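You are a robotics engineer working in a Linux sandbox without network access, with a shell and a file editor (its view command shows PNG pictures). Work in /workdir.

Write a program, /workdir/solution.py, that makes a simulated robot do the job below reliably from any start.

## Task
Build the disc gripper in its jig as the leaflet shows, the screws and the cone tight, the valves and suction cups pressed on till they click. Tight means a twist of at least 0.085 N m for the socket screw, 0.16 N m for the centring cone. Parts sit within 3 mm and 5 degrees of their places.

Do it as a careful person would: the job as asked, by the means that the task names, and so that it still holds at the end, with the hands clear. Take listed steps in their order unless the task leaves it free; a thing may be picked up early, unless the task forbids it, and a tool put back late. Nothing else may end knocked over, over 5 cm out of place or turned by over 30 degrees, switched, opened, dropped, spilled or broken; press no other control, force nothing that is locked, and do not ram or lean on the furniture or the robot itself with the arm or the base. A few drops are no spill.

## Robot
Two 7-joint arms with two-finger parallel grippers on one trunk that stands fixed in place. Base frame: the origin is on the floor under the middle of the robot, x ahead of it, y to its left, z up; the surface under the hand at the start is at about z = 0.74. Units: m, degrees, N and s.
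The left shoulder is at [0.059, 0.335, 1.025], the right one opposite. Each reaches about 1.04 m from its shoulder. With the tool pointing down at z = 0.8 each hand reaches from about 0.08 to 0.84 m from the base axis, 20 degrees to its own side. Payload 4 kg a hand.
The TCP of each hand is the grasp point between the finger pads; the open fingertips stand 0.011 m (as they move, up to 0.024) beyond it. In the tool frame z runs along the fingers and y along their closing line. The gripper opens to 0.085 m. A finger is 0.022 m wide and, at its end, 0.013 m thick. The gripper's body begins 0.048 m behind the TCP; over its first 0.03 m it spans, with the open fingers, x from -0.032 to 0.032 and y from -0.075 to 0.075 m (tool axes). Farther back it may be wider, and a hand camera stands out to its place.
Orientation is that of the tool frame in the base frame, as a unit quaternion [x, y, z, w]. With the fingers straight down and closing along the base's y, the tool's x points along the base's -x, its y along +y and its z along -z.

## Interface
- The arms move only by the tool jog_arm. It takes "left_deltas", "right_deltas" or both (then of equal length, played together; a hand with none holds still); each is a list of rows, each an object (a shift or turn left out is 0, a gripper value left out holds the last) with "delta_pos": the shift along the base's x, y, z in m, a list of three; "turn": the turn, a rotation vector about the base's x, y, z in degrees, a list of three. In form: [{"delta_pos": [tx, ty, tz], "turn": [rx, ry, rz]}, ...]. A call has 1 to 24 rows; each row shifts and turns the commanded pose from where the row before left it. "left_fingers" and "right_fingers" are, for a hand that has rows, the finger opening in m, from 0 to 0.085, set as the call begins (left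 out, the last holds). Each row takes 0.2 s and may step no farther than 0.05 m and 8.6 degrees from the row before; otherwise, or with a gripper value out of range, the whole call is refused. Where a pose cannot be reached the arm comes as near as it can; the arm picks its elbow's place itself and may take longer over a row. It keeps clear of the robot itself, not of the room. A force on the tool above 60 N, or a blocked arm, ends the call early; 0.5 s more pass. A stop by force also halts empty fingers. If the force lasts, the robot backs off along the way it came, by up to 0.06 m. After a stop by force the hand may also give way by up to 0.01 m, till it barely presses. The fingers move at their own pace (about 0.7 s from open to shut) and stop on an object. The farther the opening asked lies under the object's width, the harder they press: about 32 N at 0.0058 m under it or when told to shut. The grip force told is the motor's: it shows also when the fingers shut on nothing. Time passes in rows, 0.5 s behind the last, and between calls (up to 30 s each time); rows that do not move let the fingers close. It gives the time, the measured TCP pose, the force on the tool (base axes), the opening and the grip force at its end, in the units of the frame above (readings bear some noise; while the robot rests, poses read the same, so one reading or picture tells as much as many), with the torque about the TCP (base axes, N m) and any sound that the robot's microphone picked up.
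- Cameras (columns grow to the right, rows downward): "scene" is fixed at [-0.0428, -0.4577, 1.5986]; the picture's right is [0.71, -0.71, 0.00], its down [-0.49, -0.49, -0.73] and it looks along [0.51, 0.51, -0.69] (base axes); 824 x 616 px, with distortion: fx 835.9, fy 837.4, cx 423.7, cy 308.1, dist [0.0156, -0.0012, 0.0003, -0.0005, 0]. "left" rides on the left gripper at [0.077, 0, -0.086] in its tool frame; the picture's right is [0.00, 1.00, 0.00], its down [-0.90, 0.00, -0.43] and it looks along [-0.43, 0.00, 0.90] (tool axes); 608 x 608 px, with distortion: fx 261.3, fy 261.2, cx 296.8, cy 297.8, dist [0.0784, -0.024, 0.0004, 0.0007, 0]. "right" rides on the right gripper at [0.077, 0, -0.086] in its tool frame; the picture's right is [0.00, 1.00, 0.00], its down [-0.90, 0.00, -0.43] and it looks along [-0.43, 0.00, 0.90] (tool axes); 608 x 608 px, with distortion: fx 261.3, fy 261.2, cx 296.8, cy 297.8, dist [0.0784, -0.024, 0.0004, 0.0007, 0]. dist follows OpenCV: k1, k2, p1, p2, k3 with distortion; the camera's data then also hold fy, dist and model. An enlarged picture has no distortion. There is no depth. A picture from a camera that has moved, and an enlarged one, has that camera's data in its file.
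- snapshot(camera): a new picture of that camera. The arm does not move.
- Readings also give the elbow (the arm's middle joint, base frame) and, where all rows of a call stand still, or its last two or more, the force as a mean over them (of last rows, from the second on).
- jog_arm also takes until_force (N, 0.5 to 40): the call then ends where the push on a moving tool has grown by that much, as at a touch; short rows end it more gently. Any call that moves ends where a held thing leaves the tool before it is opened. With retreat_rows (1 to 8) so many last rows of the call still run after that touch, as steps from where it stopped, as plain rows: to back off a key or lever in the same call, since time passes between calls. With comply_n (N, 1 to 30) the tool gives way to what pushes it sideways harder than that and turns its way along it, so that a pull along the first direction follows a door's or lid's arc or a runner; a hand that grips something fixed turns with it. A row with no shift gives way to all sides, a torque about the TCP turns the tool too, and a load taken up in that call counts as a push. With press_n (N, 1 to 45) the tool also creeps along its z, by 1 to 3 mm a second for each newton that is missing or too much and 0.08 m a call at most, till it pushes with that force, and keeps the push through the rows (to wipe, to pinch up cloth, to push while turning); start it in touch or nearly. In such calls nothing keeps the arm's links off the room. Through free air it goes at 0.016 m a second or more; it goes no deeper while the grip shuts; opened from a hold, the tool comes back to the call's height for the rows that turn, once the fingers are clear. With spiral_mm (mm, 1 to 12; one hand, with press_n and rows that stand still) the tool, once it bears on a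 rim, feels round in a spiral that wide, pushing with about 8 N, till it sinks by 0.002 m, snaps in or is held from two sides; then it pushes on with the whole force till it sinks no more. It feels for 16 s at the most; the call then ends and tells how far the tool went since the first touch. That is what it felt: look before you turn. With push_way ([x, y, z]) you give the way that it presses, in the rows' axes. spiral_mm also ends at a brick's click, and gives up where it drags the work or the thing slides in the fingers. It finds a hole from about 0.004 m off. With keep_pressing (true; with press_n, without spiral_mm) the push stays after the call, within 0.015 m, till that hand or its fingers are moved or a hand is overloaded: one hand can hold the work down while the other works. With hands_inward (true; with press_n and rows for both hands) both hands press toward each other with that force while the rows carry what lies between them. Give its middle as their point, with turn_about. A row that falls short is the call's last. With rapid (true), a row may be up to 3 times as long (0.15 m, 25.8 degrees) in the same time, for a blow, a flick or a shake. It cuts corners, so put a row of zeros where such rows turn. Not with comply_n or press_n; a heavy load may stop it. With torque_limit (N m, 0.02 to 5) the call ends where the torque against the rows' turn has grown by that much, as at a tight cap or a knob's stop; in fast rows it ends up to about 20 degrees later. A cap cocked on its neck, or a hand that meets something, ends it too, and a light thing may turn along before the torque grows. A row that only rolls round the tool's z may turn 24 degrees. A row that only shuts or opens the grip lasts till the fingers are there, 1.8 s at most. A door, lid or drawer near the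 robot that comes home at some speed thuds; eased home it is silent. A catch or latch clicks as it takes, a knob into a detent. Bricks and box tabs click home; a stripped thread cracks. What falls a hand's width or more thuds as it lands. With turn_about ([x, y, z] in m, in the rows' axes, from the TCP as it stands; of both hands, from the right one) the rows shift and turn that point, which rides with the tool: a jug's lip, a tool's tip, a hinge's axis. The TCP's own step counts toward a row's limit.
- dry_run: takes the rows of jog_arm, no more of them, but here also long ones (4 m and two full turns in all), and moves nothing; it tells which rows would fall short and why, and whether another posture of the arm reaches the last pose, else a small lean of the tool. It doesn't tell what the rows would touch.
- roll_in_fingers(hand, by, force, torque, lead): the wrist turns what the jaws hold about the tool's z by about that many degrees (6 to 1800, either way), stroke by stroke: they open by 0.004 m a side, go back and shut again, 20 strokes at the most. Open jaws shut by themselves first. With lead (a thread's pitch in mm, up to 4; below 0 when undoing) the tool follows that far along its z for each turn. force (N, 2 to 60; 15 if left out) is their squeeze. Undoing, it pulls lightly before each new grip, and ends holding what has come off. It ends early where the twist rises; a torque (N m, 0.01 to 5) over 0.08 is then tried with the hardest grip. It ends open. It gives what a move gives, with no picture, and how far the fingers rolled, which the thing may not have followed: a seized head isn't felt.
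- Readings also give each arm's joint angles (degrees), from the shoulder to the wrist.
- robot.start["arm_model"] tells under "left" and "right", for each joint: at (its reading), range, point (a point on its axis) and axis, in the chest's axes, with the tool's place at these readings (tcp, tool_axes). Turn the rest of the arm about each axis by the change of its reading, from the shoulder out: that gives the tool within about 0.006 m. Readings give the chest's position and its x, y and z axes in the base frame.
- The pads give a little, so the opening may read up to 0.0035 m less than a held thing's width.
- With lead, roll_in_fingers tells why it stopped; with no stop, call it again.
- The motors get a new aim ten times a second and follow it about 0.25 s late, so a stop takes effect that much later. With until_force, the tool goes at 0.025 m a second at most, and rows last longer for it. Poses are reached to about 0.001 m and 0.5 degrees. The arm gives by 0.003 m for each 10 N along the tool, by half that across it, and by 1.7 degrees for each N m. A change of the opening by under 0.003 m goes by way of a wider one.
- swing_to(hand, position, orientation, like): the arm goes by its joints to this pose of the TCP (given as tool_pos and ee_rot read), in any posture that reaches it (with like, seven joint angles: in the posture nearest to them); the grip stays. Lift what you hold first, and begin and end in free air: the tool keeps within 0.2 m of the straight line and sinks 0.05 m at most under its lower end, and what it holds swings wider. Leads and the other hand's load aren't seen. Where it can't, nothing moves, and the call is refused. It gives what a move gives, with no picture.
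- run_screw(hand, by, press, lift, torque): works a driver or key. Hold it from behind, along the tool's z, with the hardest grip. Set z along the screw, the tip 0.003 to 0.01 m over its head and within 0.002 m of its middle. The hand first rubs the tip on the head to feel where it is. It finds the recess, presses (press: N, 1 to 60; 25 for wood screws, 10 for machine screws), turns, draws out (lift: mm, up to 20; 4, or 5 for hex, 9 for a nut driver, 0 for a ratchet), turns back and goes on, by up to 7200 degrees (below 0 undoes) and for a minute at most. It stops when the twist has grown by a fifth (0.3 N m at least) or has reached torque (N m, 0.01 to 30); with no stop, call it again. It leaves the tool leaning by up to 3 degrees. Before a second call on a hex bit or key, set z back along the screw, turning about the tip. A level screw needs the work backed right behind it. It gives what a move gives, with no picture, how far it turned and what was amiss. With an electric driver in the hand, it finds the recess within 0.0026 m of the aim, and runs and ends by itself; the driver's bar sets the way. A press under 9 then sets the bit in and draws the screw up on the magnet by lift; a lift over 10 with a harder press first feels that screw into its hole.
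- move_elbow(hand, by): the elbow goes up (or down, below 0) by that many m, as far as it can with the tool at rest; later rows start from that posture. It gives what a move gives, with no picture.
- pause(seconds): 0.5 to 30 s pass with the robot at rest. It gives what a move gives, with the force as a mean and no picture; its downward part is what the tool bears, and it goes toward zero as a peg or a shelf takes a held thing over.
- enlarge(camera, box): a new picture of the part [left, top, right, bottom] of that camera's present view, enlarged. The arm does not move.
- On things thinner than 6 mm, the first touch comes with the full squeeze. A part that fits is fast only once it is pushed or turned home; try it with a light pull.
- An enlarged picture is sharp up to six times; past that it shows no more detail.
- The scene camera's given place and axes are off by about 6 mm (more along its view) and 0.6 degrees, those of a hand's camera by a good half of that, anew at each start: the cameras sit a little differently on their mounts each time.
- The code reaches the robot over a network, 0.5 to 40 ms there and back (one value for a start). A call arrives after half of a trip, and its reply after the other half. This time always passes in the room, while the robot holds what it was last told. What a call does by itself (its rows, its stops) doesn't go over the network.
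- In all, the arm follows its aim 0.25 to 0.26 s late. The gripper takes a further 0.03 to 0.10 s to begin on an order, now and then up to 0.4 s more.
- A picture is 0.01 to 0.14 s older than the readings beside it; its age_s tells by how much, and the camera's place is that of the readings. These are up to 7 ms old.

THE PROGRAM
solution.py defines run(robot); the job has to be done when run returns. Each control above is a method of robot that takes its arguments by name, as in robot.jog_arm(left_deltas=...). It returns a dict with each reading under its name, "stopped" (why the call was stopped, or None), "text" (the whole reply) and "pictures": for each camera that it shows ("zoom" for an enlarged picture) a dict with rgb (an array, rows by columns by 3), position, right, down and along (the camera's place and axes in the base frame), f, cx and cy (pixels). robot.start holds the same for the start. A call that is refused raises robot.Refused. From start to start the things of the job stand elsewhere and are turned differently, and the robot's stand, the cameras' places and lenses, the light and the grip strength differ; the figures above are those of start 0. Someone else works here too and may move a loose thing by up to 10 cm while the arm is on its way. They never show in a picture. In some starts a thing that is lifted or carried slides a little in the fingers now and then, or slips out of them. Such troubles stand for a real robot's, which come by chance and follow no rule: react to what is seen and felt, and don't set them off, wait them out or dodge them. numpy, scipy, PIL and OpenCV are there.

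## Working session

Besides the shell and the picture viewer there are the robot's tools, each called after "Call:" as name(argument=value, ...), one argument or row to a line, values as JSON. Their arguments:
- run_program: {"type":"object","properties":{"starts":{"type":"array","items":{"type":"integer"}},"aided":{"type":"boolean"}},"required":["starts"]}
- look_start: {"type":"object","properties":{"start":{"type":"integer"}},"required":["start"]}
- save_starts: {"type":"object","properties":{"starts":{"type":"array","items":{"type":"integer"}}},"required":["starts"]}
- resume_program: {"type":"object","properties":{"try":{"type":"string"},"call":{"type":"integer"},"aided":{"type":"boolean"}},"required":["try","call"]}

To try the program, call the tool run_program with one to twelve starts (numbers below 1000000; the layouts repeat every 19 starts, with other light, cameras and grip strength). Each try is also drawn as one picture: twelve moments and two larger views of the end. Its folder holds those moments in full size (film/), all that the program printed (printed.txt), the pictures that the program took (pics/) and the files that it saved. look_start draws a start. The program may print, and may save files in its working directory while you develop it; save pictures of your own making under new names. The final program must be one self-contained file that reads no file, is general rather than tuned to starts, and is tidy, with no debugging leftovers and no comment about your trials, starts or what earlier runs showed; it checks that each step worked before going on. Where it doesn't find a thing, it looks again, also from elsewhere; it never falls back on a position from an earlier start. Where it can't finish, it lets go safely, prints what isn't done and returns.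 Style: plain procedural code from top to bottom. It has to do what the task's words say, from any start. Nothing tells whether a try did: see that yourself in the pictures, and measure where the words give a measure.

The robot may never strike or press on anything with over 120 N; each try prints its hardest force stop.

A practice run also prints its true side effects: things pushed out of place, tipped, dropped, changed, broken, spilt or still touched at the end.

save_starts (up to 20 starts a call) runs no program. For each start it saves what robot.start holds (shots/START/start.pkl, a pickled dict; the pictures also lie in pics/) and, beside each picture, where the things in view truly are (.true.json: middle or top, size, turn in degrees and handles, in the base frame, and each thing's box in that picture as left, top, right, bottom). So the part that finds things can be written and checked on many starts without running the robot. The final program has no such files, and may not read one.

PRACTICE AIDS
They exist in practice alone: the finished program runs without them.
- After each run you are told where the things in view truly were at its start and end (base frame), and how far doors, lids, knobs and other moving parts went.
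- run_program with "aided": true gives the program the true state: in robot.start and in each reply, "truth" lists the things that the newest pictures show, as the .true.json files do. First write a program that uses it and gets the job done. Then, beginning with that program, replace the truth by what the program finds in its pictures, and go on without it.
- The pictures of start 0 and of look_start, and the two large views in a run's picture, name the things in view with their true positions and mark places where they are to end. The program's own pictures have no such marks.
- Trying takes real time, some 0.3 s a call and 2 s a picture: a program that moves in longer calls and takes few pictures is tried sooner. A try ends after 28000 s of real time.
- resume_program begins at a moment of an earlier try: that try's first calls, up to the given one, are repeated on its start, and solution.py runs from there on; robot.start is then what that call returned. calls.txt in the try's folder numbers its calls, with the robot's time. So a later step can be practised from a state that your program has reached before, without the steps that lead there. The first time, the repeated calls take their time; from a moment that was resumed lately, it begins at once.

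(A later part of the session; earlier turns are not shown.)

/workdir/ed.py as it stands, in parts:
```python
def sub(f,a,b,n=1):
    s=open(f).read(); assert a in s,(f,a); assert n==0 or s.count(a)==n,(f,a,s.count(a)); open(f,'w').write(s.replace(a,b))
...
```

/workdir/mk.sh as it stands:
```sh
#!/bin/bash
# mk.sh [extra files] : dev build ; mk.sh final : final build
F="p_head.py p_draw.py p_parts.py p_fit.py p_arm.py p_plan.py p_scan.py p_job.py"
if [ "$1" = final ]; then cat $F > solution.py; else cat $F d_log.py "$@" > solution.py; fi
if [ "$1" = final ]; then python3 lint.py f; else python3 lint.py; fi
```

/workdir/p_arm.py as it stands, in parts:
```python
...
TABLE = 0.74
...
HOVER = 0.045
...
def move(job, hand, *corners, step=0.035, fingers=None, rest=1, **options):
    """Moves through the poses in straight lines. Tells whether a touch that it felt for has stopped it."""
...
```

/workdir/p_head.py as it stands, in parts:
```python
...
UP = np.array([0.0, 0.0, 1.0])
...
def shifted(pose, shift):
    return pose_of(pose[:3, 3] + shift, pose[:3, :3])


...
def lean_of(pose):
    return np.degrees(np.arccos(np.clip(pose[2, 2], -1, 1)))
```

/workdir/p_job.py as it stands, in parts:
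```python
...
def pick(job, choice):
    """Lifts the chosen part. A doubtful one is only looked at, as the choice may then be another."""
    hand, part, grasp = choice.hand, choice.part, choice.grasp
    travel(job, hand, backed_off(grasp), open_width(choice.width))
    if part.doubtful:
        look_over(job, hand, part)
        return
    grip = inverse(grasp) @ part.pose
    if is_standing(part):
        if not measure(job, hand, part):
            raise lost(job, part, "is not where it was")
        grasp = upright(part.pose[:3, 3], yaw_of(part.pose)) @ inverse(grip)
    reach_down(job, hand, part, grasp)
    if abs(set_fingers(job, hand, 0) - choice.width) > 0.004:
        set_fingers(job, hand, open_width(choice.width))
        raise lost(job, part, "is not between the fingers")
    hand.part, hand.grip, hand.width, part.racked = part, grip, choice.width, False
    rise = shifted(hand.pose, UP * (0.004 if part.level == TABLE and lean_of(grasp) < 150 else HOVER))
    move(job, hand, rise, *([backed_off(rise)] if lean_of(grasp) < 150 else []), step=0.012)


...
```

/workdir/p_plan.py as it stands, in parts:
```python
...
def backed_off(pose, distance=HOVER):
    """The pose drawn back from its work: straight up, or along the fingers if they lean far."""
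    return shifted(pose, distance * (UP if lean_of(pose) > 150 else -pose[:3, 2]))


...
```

```bash
cd /workdir && cat > e1.py <<'EOF'
from ed import *
sub('p_job.py','''    rise = shifted(hand.pose, UP * (0.004 if part.level == TABLE and lean_of(grasp) < 150 else HOVER))
    move(job, hand, rise, *([backed_off(rise)] if lean_of(grasp) < 150 else []), step=0.012)
''','''    lifted = shifted(hand.pose, UP * 0.004)
    move(job, hand, lifted, backed_off(lifted, HOVER - 0.004), step=0.012)
''')
EOF
python3 e1.py && ./mk.sh && mkdir -p bak6 && cp p_*.py d_log.py bak6/ && cat tr.sh sv.py dv.py gs.py kl.py
```

```text
build ok
#!/bin/bash
# tr.sh RUN 'sed range' : compact trace
sed -n "$2p" runs/$1/trace.txt | sed -E "s/ e \[[^]]*\]//; s/ jog_ / /; s/'(left|right)_fingers': /f/; s/'//g; s/until_force: /uf/; s/  +/ /g; s/\[ /[/g; s/stopped in row [0-9]+ \((left|right) hand\): //; s/the commanded pose is now the measured one//; s/the (left|right) tool went since the first touch/went/" | if [ -z "$3" ]; then sed -E 's/ T \[[^]]*\]//'; else cat; fi | cut -c1-${W:-200}
# sv.py RUN:i RUN:j ... : show logged views with overlay
exec(open('lib.py').read())
ims=[]; C={}
for a in sys.argv[1:]:
    if ':' in a: r,a=a.split(':'); L=C.setdefault(r,None) or logs(r); C[r]=L
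    e=L[int(a)]; v=vw(e); o=[]
    if 'hand' in e: o=[(KINDS[n].drawing,p) for n,p in e['things'] if np.linalg.norm(p[:2,3]-e['pose'][:2,3])<.13]+[(hand_shapes(e['opening']),e['hand'])]
    im=overlay(v,[(KEY_TIP if e['tag']=='tip' else SCREW_HEAD if e['tag']=='head' else KINDS[e['kind']].drawing,e['pose'])] if 'pose' in e else [],others=o); cv2.putText(im,f"{r[4:]}:{a} {e['tag']}",(3,20),0,.7,(255,255,0),2); ims.append(im)
c=min(len(ims),3 if len(ims)<7 else 4); show(ims,c,w=450 if c==3 else 340 if c==4 else 600)
import pickle,sys,time,glob
from PIL import Image
for f in ['p_head.py','p_draw.py','p_fit.py']: exec(open(f).read())
np.set_printoptions(precision=2,suppress=True,linewidth=170)
MOUNT0=pose_of([0.0766,0,-0.0866],np.array([[0,1,0],[-.9026,0,-.4305],[-.4305,0,.9026]]).T)
def mkview(e,mount=MOUNT0):
    c=e['cam']; p,R=e['cmd'][e['h']]
    tool=pose_of(p+0.35*(np.array(e['rd'][e['h']+'_tool_pos'])-p),R)
    return dict(rgb=c['rgb'],f=c['f'],centre=np.array([c['cx'],c['cy']]),pose=tool@mount,tool=tool)
def logs(n): return pickle.load(open(f'runs/{n}/log.pkl','rb'))
def overlay(v,items,scale=1,gamma=0.7,others=()):
    im=(255*(v['rgb']/255.)**gamma).astype(np.uint8)
    im=cv2.resize(im,None,fx=scale,fy=scale,interpolation=cv2.INTER_CUBIC)
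    for d,p in items:
        pts,_=seen_edges(v,d,p,others,5/(v['f']*MM/np.linalg.norm(p[:3,3]-v['pose'][:3,3])))
        for u in (project(v,transform(p,pts))+0.5)*scale-0.5: cv2.circle(im,(int(u[0]*16),int(u[1]*16)),10,(255,0,255),-1,cv2.LINE_AA,4)
    return im
def show(ims,cols,out='/tmp/a.png',w=None):
    ims=[cv2.resize(i,(w,w),interpolation=cv2.INTER_AREA) if w else i for i in ims]
    while len(ims)%cols: ims.append(ims[0]*0)
    Image.fromarray(np.vstack([np.hstack(ims[i:i+cols]) for i in range(0,len(ims),cols)])).save(out)
def tri(obs):
    A=np.zeros((3,3));b=np.zeros(3)
    for v,uv in obs:
        d=unit(ray_to_height(v,uv,0)-v['pose'][:3,3]); M=np.eye(3)-np.outer(d,d); A+=M; b+=M@v['pose'][:3,3]
    return np.linalg.solve(A,b)
import sys,re,glob
nums=lambda s:[float(x) for x in re.findall(r'-?\d+\.?\d*(?:e-?\d+)?',s)]
rows={}
for r in sum([sorted(glob.glob(f'runs/{a}*')) for a in sys.argv[1:]],[]):
    try: T=open(r+'/trace.txt').read().split('\n')
    except: continue
    cur=None
    for i,l in enumerate(T):
        w=l.split()
        if l.startswith('=='):
            cur=[r[5:].replace('start',''),'L%s'%l.split(',')[-1].split(')')[0].strip()]; rows.setdefault(w[1],[]).append(cur)
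        elif cur is None: continue
        elif w[:1]==['grip']: n=nums(l); cur.append('(%.1f %.1f %.1f|%.2f)'%tuple(n[7:11]))
        elif w[:1]==['depth']: n=nums(l); cur.append('d%.1f,%.1f,%.1f'%tuple(n[:3]))
        elif 'spiral_mm' in l: cur.append('SP')
for k,v in rows.items():
    if k in('key','block','plate'): continue
    print(k)
    for c in v: print('  ',*c)
# compact key log
import sys,re
for r in sys.argv[1:]:
    T=open(f'runs/{r}/trace.txt').read(); T=T[T.index('CHECKPOINT key') if 'CHECKPOINT key' in T else 0:]; T=T.split('CHECKPOINT cone')[0].split('\n'); o=[]
    nums=lambda s:[float(x) for x in re.findall(r'-?\d+\.?\d*',s)]
    for i,l in enumerate(T):
        if l.startswith('  head') and i+2<len(T) and T[i+2].startswith('#'):
            h=nums(l); F=nums(T[i+2].split(' F ')[1]); tip=nums(T[i-1]) if 'tip' in T[i-1] else [0]*5
            o.append(f"[h{h[-2]-800:.1f} d{h[2]:.1f},{h[3]:.1f} x{tip[1]:.1f} F{F[2]:.1f}{'!' if 'torque_limit' not in T[i+3] else ''}]")
        if 'TROUBLE' in l: o.append('\n'+l)
        if 'torque grew' in l: o.append('TQ'+' '.join(f"{nums(m.split(' T ')[1])[2]:.2f}" for m in T[i+1:i+16] if ' T ' in m and abs(nums(m.split(' T ')[1])[2])>.05))
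        if "'until_force': 4" in l and i+1<len(T) and 'plate' in T[i+1]: o.append(f"\nG plate {nums(T[i+1])[-2]-800:.1f} tipz {nums(next((m for m in T[i:] if m.startswith('  tip')),'0 0 0 0'))[3]:.1f}")
    print(r,*o)
```

Call:
run_program(
  starts=[57,58,59,60,61,62,63,64,65,66],
)

```text
start 57: the program ran to its end; ended at 443 s after 145 calls; force stops 0; side effects: none; picture: runs/030_start57/film.png
truly, at the start (base frame, m): wrist block middle [0.47, 0.121, 0.765], turned -127.0 degrees; cross plate middle [0.603, 0.335, 0.759], turned -65.0 degrees; coil spring middle [0.561, -0.187, 0.751], turned -10.0 degrees; coil spring middle [0.35, -0.256, 0.751], turned -157.0 degrees; coil spring middle [0.601, -0.078, 0.751], turned 79.0 degrees; coil spring middle [0.649, -0.153, 0.751], turned -12.0 degrees; socket screw middle [0.588, -0.17, 0.775], turned -90.0 degrees; socket screw middle [0.588, -0.21, 0.775], turned -90.0 degrees; centring cone middle [0.421, 0.384, 0.764], turned 123.0 degrees; red air valve middle [0.547, 0.186, 0.752], turned 161.0 degrees; red air valve middle [0.389, 0.22, 0.752], turned 163.0 degrees; red air valve middle [0.372, 0.478, 0.752], turned -36.0 degrees; red air valve middle [0.58, -0.005, 0.752], turned -48.0 degrees; suction cup middle [0.593, 0.196, 0.751], turned -33.0 degrees; suction cup middle [0.651, -0.09, 0.751], turned 74.0 degrees; suction cup middle [0.62, 0.037, 0.751], turned 99.0 degrees
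truly, at the end (base frame, m): wrist block middle [0.468, 0.02, 0.79], turned -89.0 degrees; cross plate middle [0.468, 0.019, 0.822], turned 1.0 degrees; coil spring middle [0.561, -0.187, 0.751], turned -10.0 degrees; coil spring middle [0.35, -0.256, 0.751], turned -157.0 degrees; coil spring middle [0.601, -0.078, 0.751], turned 79.0 degrees; coil spring middle [0.649, -0.153, 0.751], turned -12.0 degrees; socket screw middle [0.589, -0.17, 0.775], turned -90.0 degrees; socket screw middle [0.588, -0.21, 0.775], turned -90.0 degrees; centring cone middle [0.421, 0.384, 0.764], turned 123.0 degrees; red air valve middle [0.547, 0.186, 0.752], turned 161.0 degrees; red air valve middle [0.389, 0.22, 0.752], turned 163.0 degrees; red air valve middle [0.372, 0.478, 0.752], turned -36.0 degrees; red air valve middle [0.58, -0.005, 0.752], turned -48.0 degrees; suction cup middle [0.593, 0.196, 0.751], turned -33.0 degrees; suction cup middle [0.651, -0.09, 0.751], turned 74.0 degrees; suction cup middle [0.62, 0.037, 0.751], turned 99.0 degrees
Trying again, as the plate has slipped from the fingers.
Trying again, as the plate has slipped from the fingers.
Trying again, as the plate is not between the fingers.
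Trying again, as the screw has slipped from the fingers.
Stopped, as no hand can get at a screw. Still to do: screw the plate down and put the key back; screw the cone on; press the valves on; set the springs on the posts; press the cups on.

start 58: the program ran to its end; ended at 1634 s after 613 calls; force stops 0; side effects: none; picture: runs/030_start58/film.png
truly, at the start (base frame, m): wrist block middle [0.541, 0.095, 0.765], turned -26.0 degrees; cross plate middle [0.559, 0.342, 0.759], turned -81.0 degrees; coil spring middle [0.652, -0.447, 0.751], turned -53.0 degrees; coil spring middle [0.523, -0.369, 0.751], turned -37.0 degrees; coil spring middle [0.611, -0.133, 0.751], turned -3.0 degrees; coil spring middle [0.523, -0.15, 0.751], turned 147.0 degrees; socket screw middle [0.688, -0.22, 0.775], turned -90.0 degrees; socket screw middle [0.688, -0.26, 0.775], turned -90.0 degrees; centring cone middle [0.715, 0.002, 0.764], turned 151.0 degrees; red air valve middle [0.463, 0.057, 0.752], turned 48.0 degrees; red air valve middle [0.45, 0.11, 0.752], turned -50.0 degrees; red air valve middle [0.611, 0.043, 0.752], turned -166.0 degrees; red air valve middle [0.686, 0.07, 0.752], turned 94.0 degrees; suction cup middle [0.591, -0.192, 0.751], turned -81.0 degrees; suction cup middle [0.471, -0.153, 0.751], turned 91.0 degrees; suction cup middle [0.656, -0.079, 0.751], turned 69.0 degrees
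truly, at the end (base frame, m): wrist block middle [0.568, -0.03, 0.79], turned -90.0 degrees; cross plate middle [0.568, -0.029, 0.822], turned -180.0 degrees; coil spring middle [0.62, -0.081, 0.821], turned -50.0 degrees; coil spring middle [0.62, 0.023, 0.821], turned -37.0 degrees; coil spring middle [0.516, 0.022, 0.821], turned -92.0 degrees; coil spring middle [0.516, -0.082, 0.821], turned -151.0 degrees; socket screw middle [0.568, -0.049, 0.805], turned 45.0 degrees; socket screw middle [0.568, -0.011, 0.805], turned 25.0 degrees; centring cone middle [0.568, -0.029, 0.835], turned 103.0 degrees; red air valve middle [0.536, -0.061, 0.823], turned 63.0 degrees; red air valve middle [0.6, 0.002, 0.823], turned -51.0 degrees; red air valve middle [0.536, 0.002, 0.823], turned -151.0 degrees; red air valve middle [0.6, -0.061, 0.823], turned 80.0 degrees; suction cup middle [0.62, -0.082, 0.844], turned -82.0 degrees; suction cup middle [0.516, 0.023, 0.844], turned 122.0 degrees; suction cup middle [0.516, -0.082, 0.844], turned -67.0 degrees
Trying again, as the plate is not where it was.
Trying again, as the key has shifted in the fingers.
Trying again, as the key needs a fresh grip.
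Trying again, as the key has shifted in the fingers.

start 59: the program ran to its end; ended at 1671 s after 630 calls; force stops 0; side effects: none; picture: runs/030_start59/film.png
truly, at the start (base frame, m): wrist block middle [0.379, 0.034, 0.765], turned 84.0 degrees; cross plate middle [0.471, 0.168, 0.759], turned 1.0 degrees; coil spring middle [0.342, -0.072, 0.751], turned -77.0 degrees; coil spring middle [0.626, -0.078, 0.751], turned -41.0 degrees; coil spring middle [0.588, -0.197, 0.751], turned 79.0 degrees; coil spring middle [0.44, -0.533, 0.751], turned -53.0 degrees; socket screw middle [0.588, -0.32, 0.775], turned -90.0 degrees; socket screw middle [0.588, -0.36, 0.775], turned -90.0 degrees; centring cone middle [0.352, -0.211, 0.764], turned -59.0 degrees; red air valve middle [0.532, -0.032, 0.752], turned 64.0 degrees; red air valve middle [0.368, 0.279, 0.752], turned -144.0 degrees; red air valve middle [0.516, -0.09, 0.752], turned -133.0 degrees; red air valve middle [0.445, -0.005, 0.752], turned 37.0 degrees; suction cup middle [0.444, -0.244, 0.751], turned 89.0 degrees; suction cup middle [0.391, -0.401, 0.751], turned -94.0 degrees; suction cup middle [0.607, -0.142, 0.751], turned 140.0 degrees
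truly, at the end (base frame, m): wrist block middle [0.468, -0.129, 0.79], turned 90.0 degrees; cross plate middle [0.468, -0.129, 0.822], turned 0.0 degrees; coil spring middle [0.519, -0.077, 0.821], turned -61.0 degrees; coil spring middle [0.415, -0.182, 0.821], turned -86.0 degrees; coil spring middle [0.519, -0.182, 0.821], turned 64.0 degrees; coil spring middle [0.416, -0.078, 0.821], turned 151.0 degrees; socket screw middle [0.468, -0.11, 0.805], turned 57.0 degrees; socket screw middle [0.468, -0.148, 0.805], turned -146.0 degrees; centring cone middle [0.468, -0.129, 0.835], turned -42.0 degrees; red air valve middle [0.499, -0.161, 0.823], turned -10.0 degrees; red air valve middle [0.436, -0.161, 0.823], turned -143.0 degrees; red air valve middle [0.499, -0.098, 0.823], turned -91.0 degrees; red air valve middle [0.436, -0.098, 0.823], turned -8.0 degrees; suction cup middle [0.415, -0.077, 0.844], turned 74.0 degrees; suction cup middle [0.52, -0.182, 0.844], turned -90.0 degrees; suction cup middle [0.415, -0.182, 0.844], turned 140.0 degrees
Trying again, as the key needs a fresh grip.
Trying again, as the key needs a fresh grip.
Trying again, as the spring does not go in.
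Trying again, as the spring does not go in.

start 60: the program ran to its end; ended at 1587 s after 607 calls; force stops 0; side effects: none; picture: runs/030_start60/film.png
truly, at the start (base frame, m): wrist block middle [0.636, -0.101, 0.765], turned 17.0 degrees; cross plate middle [0.611, 0.221, 0.759], turned 91.0 degrees; coil spring middle [0.727, -0.108, 0.751], turned -129.0 degrees; coil spring middle [0.634, -0.19, 0.751], turned -137.0 degrees; coil spring middle [0.62, -0.282, 0.751], turned 90.0 degrees; coil spring middle [0.518, -0.47, 0.751], turned 159.0 degrees; socket screw middle [0.688, -0.27, 0.775], turned -90.0 degrees; socket screw middle [0.688, -0.31, 0.775], turned -90.0 degrees; centring cone middle [0.545, -0.16, 0.764], turned 80.0 degrees; red air valve middle [0.505, 0.233, 0.752], turned -22.0 degrees; red air valve middle [0.613, 0.121, 0.752], turned 45.0 degrees; red air valve middle [0.461, 0.174, 0.752], turned 143.0 degrees; red air valve middle [0.469, 0.013, 0.752], turned 133.0 degrees; suction cup middle [0.509, -0.404, 0.751], turned -101.0 degrees; suction cup middle [0.496, -0.237, 0.751], turned 41.0 degrees; suction cup middle [0.6, 0.024, 0.751], turned 81.0 degrees
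truly, at the end (base frame, m): wrist block middle [0.568, -0.08, 0.79], turned 90.0 degrees; cross plate middle [0.568, -0.08, 0.822], turned 90.0 degrees; coil spring middle [0.516, -0.028, 0.821], turned -124.0 degrees; coil spring middle [0.619, -0.132, 0.821], turned -143.0 degrees; coil spring middle [0.516, -0.132, 0.821], turned 130.0 degrees; coil spring middle [0.621, -0.029, 0.821], turned -147.0 degrees; socket screw middle [0.568, -0.061, 0.805], turned 52.0 degrees; centring cone middle [0.568, -0.08, 0.835], turned -42.0 degrees; red air valve middle [0.536, -0.048, 0.823], turned -36.0 degrees; red air valve middle [0.536, -0.112, 0.823], turned 43.0 degrees; red air valve middle [0.6, -0.048, 0.823], turned 143.0 degrees; red air valve middle [0.599, -0.112, 0.823], turned 148.0 degrees; suction cup middle [0.516, -0.027, 0.844], turned -100.0 degrees; suction cup middle [0.62, -0.133, 0.844], turned 38.0 degrees; suction cup middle [0.62, -0.028, 0.844], turned 58.0 degrees; suction cup middle [0.515, -0.132, 0.844], turned 104.0 degrees
Trying again, as the key has shifted in the fingers.
Trying again, as the key needs a fresh grip.
Trying again, as the key has shifted in the fingers.
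Trying again, as the cone has slipped from the fingers.
Trying again, as the spring does not go in.

start 61: the program ran to its end; ended at 1267 s after 485 calls; force stops 0; side effects: grip spring2 is still touched; picture: runs/030_start61/film.png
truly, at the start (base frame, m): wrist block middle [0.411, 0.078, 0.765], turned -28.0 degrees; cross plate middle [0.623, 0.282, 0.759], turned -56.0 degrees; coil spring middle [0.681, -0.062, 0.751], turned -60.0 degrees; coil spring middle [0.476, -0.1, 0.751], turned 105.0 degrees; coil spring middle [0.442, -0.216, 0.751], turned 129.0 degrees; coil spring middle [0.435, -0.14, 0.751], turned -48.0 degrees; socket screw middle [0.638, -0.12, 0.775], turned -90.0 degrees; socket screw middle [0.638, -0.16, 0.775], turned -90.0 degrees; centring cone middle [0.693, 0.039, 0.764], turned 132.0 degrees; red air valve middle [0.474, 0.321, 0.752], turned -25.0 degrees; red air valve middle [0.6, 0.415, 0.752], turned 132.0 degrees; red air valve middle [0.416, 0.254, 0.752], turned 92.0 degrees; red air valve middle [0.582, 0.152, 0.752], turned 89.0 degrees; suction cup middle [0.701, -0.208, 0.751], turned 1.0 degrees; suction cup middle [0.527, -0.234, 0.751], turned 34.0 degrees; suction cup middle [0.386, -0.185, 0.751], turned -137.0 degrees
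truly, at the end (base frame, m): wrist block middle [0.518, 0.07, 0.79], turned -89.0 degrees; cross plate middle [0.518, 0.07, 0.822], turned -89.0 degrees; coil spring middle [0.681, -0.062, 0.751], turned -60.0 degrees; coil spring middle [0.512, -0.08, 0.751], turned 60.0 degrees; coil spring middle [0.434, -0.023, 1.003], turned 151.0 degrees; coil spring middle [0.436, -0.149, 0.751], turned -50.0 degrees; socket screw middle [0.518, 0.051, 0.805], turned -120.0 degrees; socket screw middle [0.518, 0.089, 0.805], turned 30.0 degrees; centring cone middle [0.518, 0.07, 0.835], turned 133.0 degrees; red air valve middle [0.437, -0.128, 0.747], turned -180.0 degrees; red air valve middle [0.487, 0.038, 0.823], turned 133.0 degrees; red air valve middle [0.416, 0.254, 0.752], turned 92.0 degrees; red air valve middle [0.582, 0.152, 0.752], turned 89.0 degrees; suction cup middle [0.701, -0.208, 0.751], turned 1.0 degrees; suction cup middle [0.527, -0.234, 0.751], turned 34.0 degrees; suction cup middle [0.418, -0.052, 0.751], turned -167.0 degrees
Trying again, as the key has shifted in the fingers.
Trying again, as the key needs a fresh grip.
Trying again, as the valve has slipped from the fingers.
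Trying again, as the valve has slipped from the fingers.
Trying again, as the right arm was stopped: stopped in row 2 (right hand): the held thing left the tool; the commanded pose is now the measured one.
Trying again, as the robot refused a move: it found no way there; nothing moved.
Trying again, as the robot refused a move: it found no way there; nothing moved.
Trying again, as the robot refused a move: it found no way there; nothing moved.
Trying again, as the robot refused a move: it found no way there; nothing moved.
Trying again, as the robot refused a move: it found no way there; nothing moved.
Trying again, as the robot refused a move: it found no way there; nothing moved.
Trying again, as the robot refused a move: it found no way there; nothing moved.
Trying again, as the robot refused a move: it found no way there; nothing moved.
Trying again, as the robot refused a move: it found no way there; nothing moved.
Stopped, as a step keeps failing. Still to do: press the valves on; set the springs on the posts; press the cups on.
While clearing the hands, the robot refused a move: it found no way there; nothing moved.
While clearing the hands, the robot refused a move: it found no way there; nothing moved.
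While clearing the hands, the robot refused a move: it found no way there; nothing moved.

start 62: the program ran to its end; ended at 1580 s after 583 calls; force stops 0; side effects: none; picture: runs/030_start62/film.png
truly, at the start (base frame, m): wrist block middle [0.73, 0.129, 0.765], turned -156.0 degrees; cross plate middle [0.638, 0.529, 0.759], turned 73.0 degrees; coil spring middle [0.455, 0.158, 0.751], turned 55.0 degrees; coil spring middle [0.527, 0.037, 0.751], turned -4.0 degrees; coil spring middle [0.498, -0.03, 0.751], turned 139.0 degrees; coil spring middle [0.546, -0.03, 0.751], turned 108.0 degrees; socket screw middle [0.688, -0.07, 0.775], turned -90.0 degrees; socket screw middle [0.688, -0.11, 0.775], turned -90.0 degrees; centring cone middle [0.674, 0.265, 0.764], turned 103.0 degrees; red air valve middle [0.544, 0.336, 0.752], turned 94.0 degrees; red air valve middle [0.444, 0.443, 0.752], turned 40.0 degrees; red air valve middle [0.556, 0.254, 0.752], turned -82.0 degrees; red air valve middle [0.518, 0.1, 0.752], turned 116.0 degrees; suction cup middle [0.673, 0.048, 0.751], turned -25.0 degrees; suction cup middle [0.464, 0.115, 0.751], turned 129.0 degrees; suction cup middle [0.514, -0.232, 0.751], turned -125.0 degrees
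truly, at the end (base frame, m): wrist block middle [0.568, 0.12, 0.79], turned -90.0 degrees; cross plate middle [0.568, 0.12, 0.822], turned 90.0 degrees; coil spring middle [0.62, 0.068, 0.821], turned 35.0 degrees; coil spring middle [0.62, 0.171, 0.821], turned -84.0 degrees; coil spring middle [0.516, 0.068, 0.821], turned 123.0 degrees; coil spring middle [0.516, 0.172, 0.821], turned 125.0 degrees; socket screw middle [0.568, 0.101, 0.805], turned -133.0 degrees; socket screw middle [0.568, 0.139, 0.805], turned 39.0 degrees; centring cone middle [0.568, 0.12, 0.835], turned 103.0 degrees; red air valve middle [0.6, 0.088, 0.823], turned -164.0 degrees; red air valve middle [0.6, 0.152, 0.823], turned 39.0 degrees; red air valve middle [0.536, 0.088, 0.823], turned -83.0 degrees; red air valve middle [0.536, 0.152, 0.823], turned -35.0 degrees; suction cup middle [0.516, 0.172, 0.844], turned 80.0 degrees; suction cup middle [0.621, 0.172, 0.844], turned 176.0 degrees; suction cup middle [0.62, 0.067, 0.844], turned -123.0 degrees
Trying again, as the valve is in the way of the fingers.
Trying again, as the key needs a fresh grip.
Trying again, as the spring does not go in.

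start 63: the program ran to its end; ended at 1553 s after 576 calls; force stops 0; side effects: none; picture: runs/030_start63/film.png
truly, at the start (base frame, m): wrist block middle [0.392, 0.127, 0.765], turned -81.0 degrees; cross plate middle [0.536, 0.253, 0.759], turned 117.0 degrees; coil spring middle [0.581, 0.095, 0.751], turned -134.0 degrees; coil spring middle [0.444, -0.174, 0.751], turned -148.0 degrees; coil spring middle [0.516, -0.412, 0.751], turned 97.0 degrees; coil spring middle [0.534, -0.366, 0.751], turned -72.0 degrees; socket screw middle [0.588, -0.17, 0.775], turned -90.0 degrees; socket screw middle [0.588, -0.21, 0.775], turned -90.0 degrees; centring cone middle [0.39, 0.276, 0.764], turned 115.0 degrees; red air valve middle [0.375, 0.362, 0.752], turned -93.0 degrees; red air valve middle [0.379, 0.217, 0.752], turned 74.0 degrees; red air valve middle [0.35, 0.459, 0.752], turned -18.0 degrees; red air valve middle [0.531, 0.107, 0.752], turned -101.0 degrees; suction cup middle [0.536, -0.08, 0.751], turned -60.0 degrees; suction cup middle [0.47, -0.097, 0.751], turned -168.0 degrees; suction cup middle [0.617, 0.041, 0.751], turned -39.0 degrees
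truly, at the end (base frame, m): wrist block middle [0.468, 0.02, 0.79], turned -90.0 degrees; cross plate middle [0.468, 0.021, 0.822], turned 90.0 degrees; coil spring middle [0.52, -0.031, 0.821], turned -131.0 degrees; coil spring middle [0.416, -0.031, 0.821], turned -146.0 degrees; coil spring middle [0.521, 0.073, 0.821], turned 114.0 degrees; coil spring middle [0.416, 0.073, 0.821], turned -11.0 degrees; socket screw middle [0.468, 0.001, 0.805], turned -120.0 degrees; centring cone middle [0.468, 0.021, 0.835], turned 99.0 degrees; red air valve middle [0.5, 0.053, 0.823], turned -93.0 degrees; red air valve middle [0.436, -0.011, 0.823], turned 77.0 degrees; red air valve middle [0.436, 0.053, 0.823], turned -80.0 degrees; red air valve middle [0.5, -0.011, 0.823], turned -10.0 degrees; suction cup middle [0.52, -0.032, 0.844], turned -59.0 degrees; suction cup middle [0.415, -0.032, 0.844], turned -33.0 degrees; suction cup middle [0.415, 0.073, 0.844], turned -38.0 degrees; suction cup middle [0.52, 0.073, 0.844], turned -163.0 degrees
Trying again, as the key has shifted in the fingers.
Trying again, as the spring does not go in.
Trying again, as the spring has slipped from the fingers.

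start 64: the program ran to its end; ended at 1571 s after 586 calls; force stops 0; side effects: none; picture: runs/030_start64/film.png
truly, at the start (base frame, m): wrist block middle [0.606, 0.345, 0.765], turned -121.0 degrees; cross plate middle [0.765, -0.036, 0.759], turned 1.0 degrees; coil spring middle [0.569, -0.184, 0.751], turned 152.0 degrees; coil spring middle [0.577, -0.503, 0.751], turned 171.0 degrees; coil spring middle [0.485, -0.054, 0.751], turned 125.0 degrees; coil spring middle [0.542, -0.133, 0.751], turned 138.0 degrees; socket screw middle [0.738, -0.27, 0.775], turned -90.0 degrees; socket screw middle [0.738, -0.31, 0.775], turned -90.0 degrees; centring cone middle [0.691, 0.101, 0.764], turned -142.0 degrees; red air valve middle [0.487, 0.237, 0.752], turned -90.0 degrees; red air valve middle [0.74, 0.094, 0.752], turned 5.0 degrees; red air valve middle [0.615, 0.098, 0.752], turned -98.0 degrees; red air valve middle [0.588, 0.264, 0.752], turned 24.0 degrees; suction cup middle [0.532, -0.293, 0.751], turned -23.0 degrees; suction cup middle [0.735, -0.199, 0.751], turned -128.0 degrees; suction cup middle [0.585, -0.406, 0.751], turned 30.0 degrees
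truly, at the end (base frame, m): wrist block middle [0.618, -0.079, 0.79], turned -90.0 degrees; cross plate middle [0.618, -0.08, 0.822], turned -91.0 degrees; coil spring middle [0.566, -0.131, 0.821], turned 152.0 degrees; coil spring middle [0.567, -0.027, 0.821], turned -169.0 degrees; coil spring middle [0.671, -0.028, 0.821], turned 80.0 degrees; coil spring middle [0.67, -0.132, 0.821], turned 110.0 degrees; socket screw middle [0.618, -0.098, 0.805], turned 60.0 degrees; socket screw middle [0.618, -0.06, 0.805], turned 52.0 degrees; centring cone middle [0.618, -0.08, 0.835], turned -97.0 degrees; red air valve middle [0.65, -0.048, 0.823], turned -114.0 degrees; red air valve middle [0.65, -0.112, 0.823], turned -3.0 degrees; red air valve middle [0.586, -0.111, 0.823], turned 159.0 degrees; red air valve middle [0.587, -0.047, 0.823], turned -6.0 degrees; suction cup middle [0.566, -0.027, 0.844], turned -24.0 degrees; suction cup middle [0.565, -0.131, 0.844], turned -174.0 degrees; suction cup middle [0.67, -0.132, 0.844], turned 28.0 degrees
Trying again, as the key has shifted in the fingers.
Trying again, as the key has shifted in the fingers.
Trying again, as the spring is not where it was.

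start 65: the program ran to its end; ended at 830 s after 361 calls; force stops 0; side effects: none; picture: runs/030_start65/film.png
truly, at the start (base frame, m): wrist block middle [0.573, 0.141, 0.765], turned -123.0 degrees; cross plate middle [0.616, 0.287, 0.759], turned -5.0 degrees; coil spring middle [0.621, -0.044, 0.751], turned 31.0 degrees; coil spring middle [0.499, -0.14, 0.751], turned 61.0 degrees; coil spring middle [0.442, -0.1, 0.751], turned -104.0 degrees; coil spring middle [0.382, -0.122, 0.751], turned 56.0 degrees; socket screw middle [0.638, -0.17, 0.775], turned -90.0 degrees; socket screw middle [0.638, -0.21, 0.775], turned -90.0 degrees; centring cone middle [0.62, -0.093, 0.764], turned 106.0 degrees; red air valve middle [0.38, 0.309, 0.752], turned 74.0 degrees; red air valve middle [0.524, 0.307, 0.752], turned -90.0 degrees; red air valve middle [0.387, 0.379, 0.752], turned 84.0 degrees; red air valve middle [0.684, 0.014, 0.752], turned 54.0 degrees; suction cup middle [0.399, 0.106, 0.751], turned -151.0 degrees; suction cup middle [0.426, -0.276, 0.751], turned 124.0 degrees; suction cup middle [0.616, 0.06, 0.751], turned -141.0 degrees
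truly, at the end (base frame, m): wrist block middle [0.518, 0.02, 0.79], turned -90.0 degrees; cross plate middle [0.518, 0.02, 0.822], turned -90.0 degrees; coil spring middle [0.621, -0.044, 0.751], turned 31.0 degrees; coil spring middle [0.499, -0.14, 0.751], turned 61.0 degrees; coil spring middle [0.442, -0.1, 0.751], turned -104.0 degrees; coil spring middle [0.382, -0.122, 0.751], turned 56.0 degrees; socket screw middle [0.518, 0.001, 0.805], turned 93.0 degrees; socket screw middle [0.518, 0.039, 0.811], turned -96.0 degrees; centring cone middle [0.62, -0.093, 0.764], turned 106.0 degrees; red air valve middle [0.38, 0.309, 0.752], turned 74.0 degrees; red air valve middle [0.524, 0.307, 0.752], turned -90.0 degrees; red air valve middle [0.387, 0.379, 0.752], turned 84.0 degrees; red air valve middle [0.684, 0.014, 0.752], turned 54.0 degrees; suction cup middle [0.399, 0.106, 0.751], turned -151.0 degrees; suction cup middle [0.426, -0.276, 0.751], turned 124.0 degrees; suction cup middle [0.616, 0.06, 0.751], turned -141.0 degrees
Trying again, as the screw does not go in.
Trying again, as the screw is not where it was.
Trying again, as the key has shifted in the fingers.
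Trying again, as the key needs a fresh grip.
Trying again, as the key has slipped from the fingers.
Stopped, as these are not found: key. Still to do: screw the plate down and put the key back; screw the cone on; press the valves on; set the springs on the posts; press the cups on.

start 66: the program ran to its end; ended at 1482 s after 545 calls; force stops 0; side effects: none; picture: runs/030_start66/film.png
truly, at the start (base frame, m): wrist block middle [0.47, 0.16, 0.765], turned -58.0 degrees; cross plate middle [0.6, 0.16, 0.759], turned -175.0 degrees; coil spring middle [0.513, -0.074, 0.751], turned -128.0 degrees; coil spring middle [0.779, -0.054, 0.751], turned -105.0 degrees; coil spring middle [0.461, -0.269, 0.751], turned -101.0 degrees; coil spring middle [0.728, -0.072, 0.751], turned -91.0 degrees; socket screw middle [0.688, -0.22, 0.775], turned -90.0 degrees; socket screw middle [0.688, -0.26, 0.775], turned -90.0 degrees; centring cone middle [0.531, -0.191, 0.764], turned -137.0 degrees; red air valve middle [0.459, 0.281, 0.752], turned -74.0 degrees; red air valve middle [0.606, 0.436, 0.752], turned 7.0 degrees; red air valve middle [0.504, 0.34, 0.752], turned 69.0 degrees; red air valve middle [0.648, 0.301, 0.752], turned -165.0 degrees; suction cup middle [0.635, -0.09, 0.751], turned 93.0 degrees; suction cup middle [0.729, -0.127, 0.751], turned 7.0 degrees; suction cup middle [0.462, -0.06, 0.751], turned 106.0 degrees
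truly, at the end (base frame, m): wrist block middle [0.568, -0.03, 0.79], turned -90.0 degrees; cross plate middle [0.568, -0.03, 0.822], turned -180.0 degrees; coil spring middle [0.62, 0.022, 0.821], turned -93.0 degrees; coil spring middle [0.62, -0.081, 0.821], turned 169.0 degrees; coil spring middle [0.515, 0.021, 0.821], turned -99.0 degrees; coil spring middle [0.516, -0.082, 0.821], turned -51.0 degrees; socket screw middle [0.568, -0.049, 0.805], turned 15.0 degrees; centring cone middle [0.568, -0.03, 0.835], turned -137.0 degrees; red air valve middle [0.6, -0.061, 0.823], turned -76.0 degrees; red air valve middle [0.536, -0.062, 0.823], turned -9.0 degrees; red air valve middle [0.6, 0.002, 0.823], turned -125.0 degrees; red air valve middle [0.536, 0.002, 0.823], turned 166.0 degrees; suction cup middle [0.62, 0.023, 0.844], turned 137.0 degrees; suction cup middle [0.516, -0.083, 0.844], turned 6.0 degrees; suction cup middle [0.621, -0.082, 0.844], turned 31.0 degrees; suction cup middle [0.515, 0.022, 0.844], turned -31.0 degrees
Trying again, as the spring has shifted in the fingers.
```

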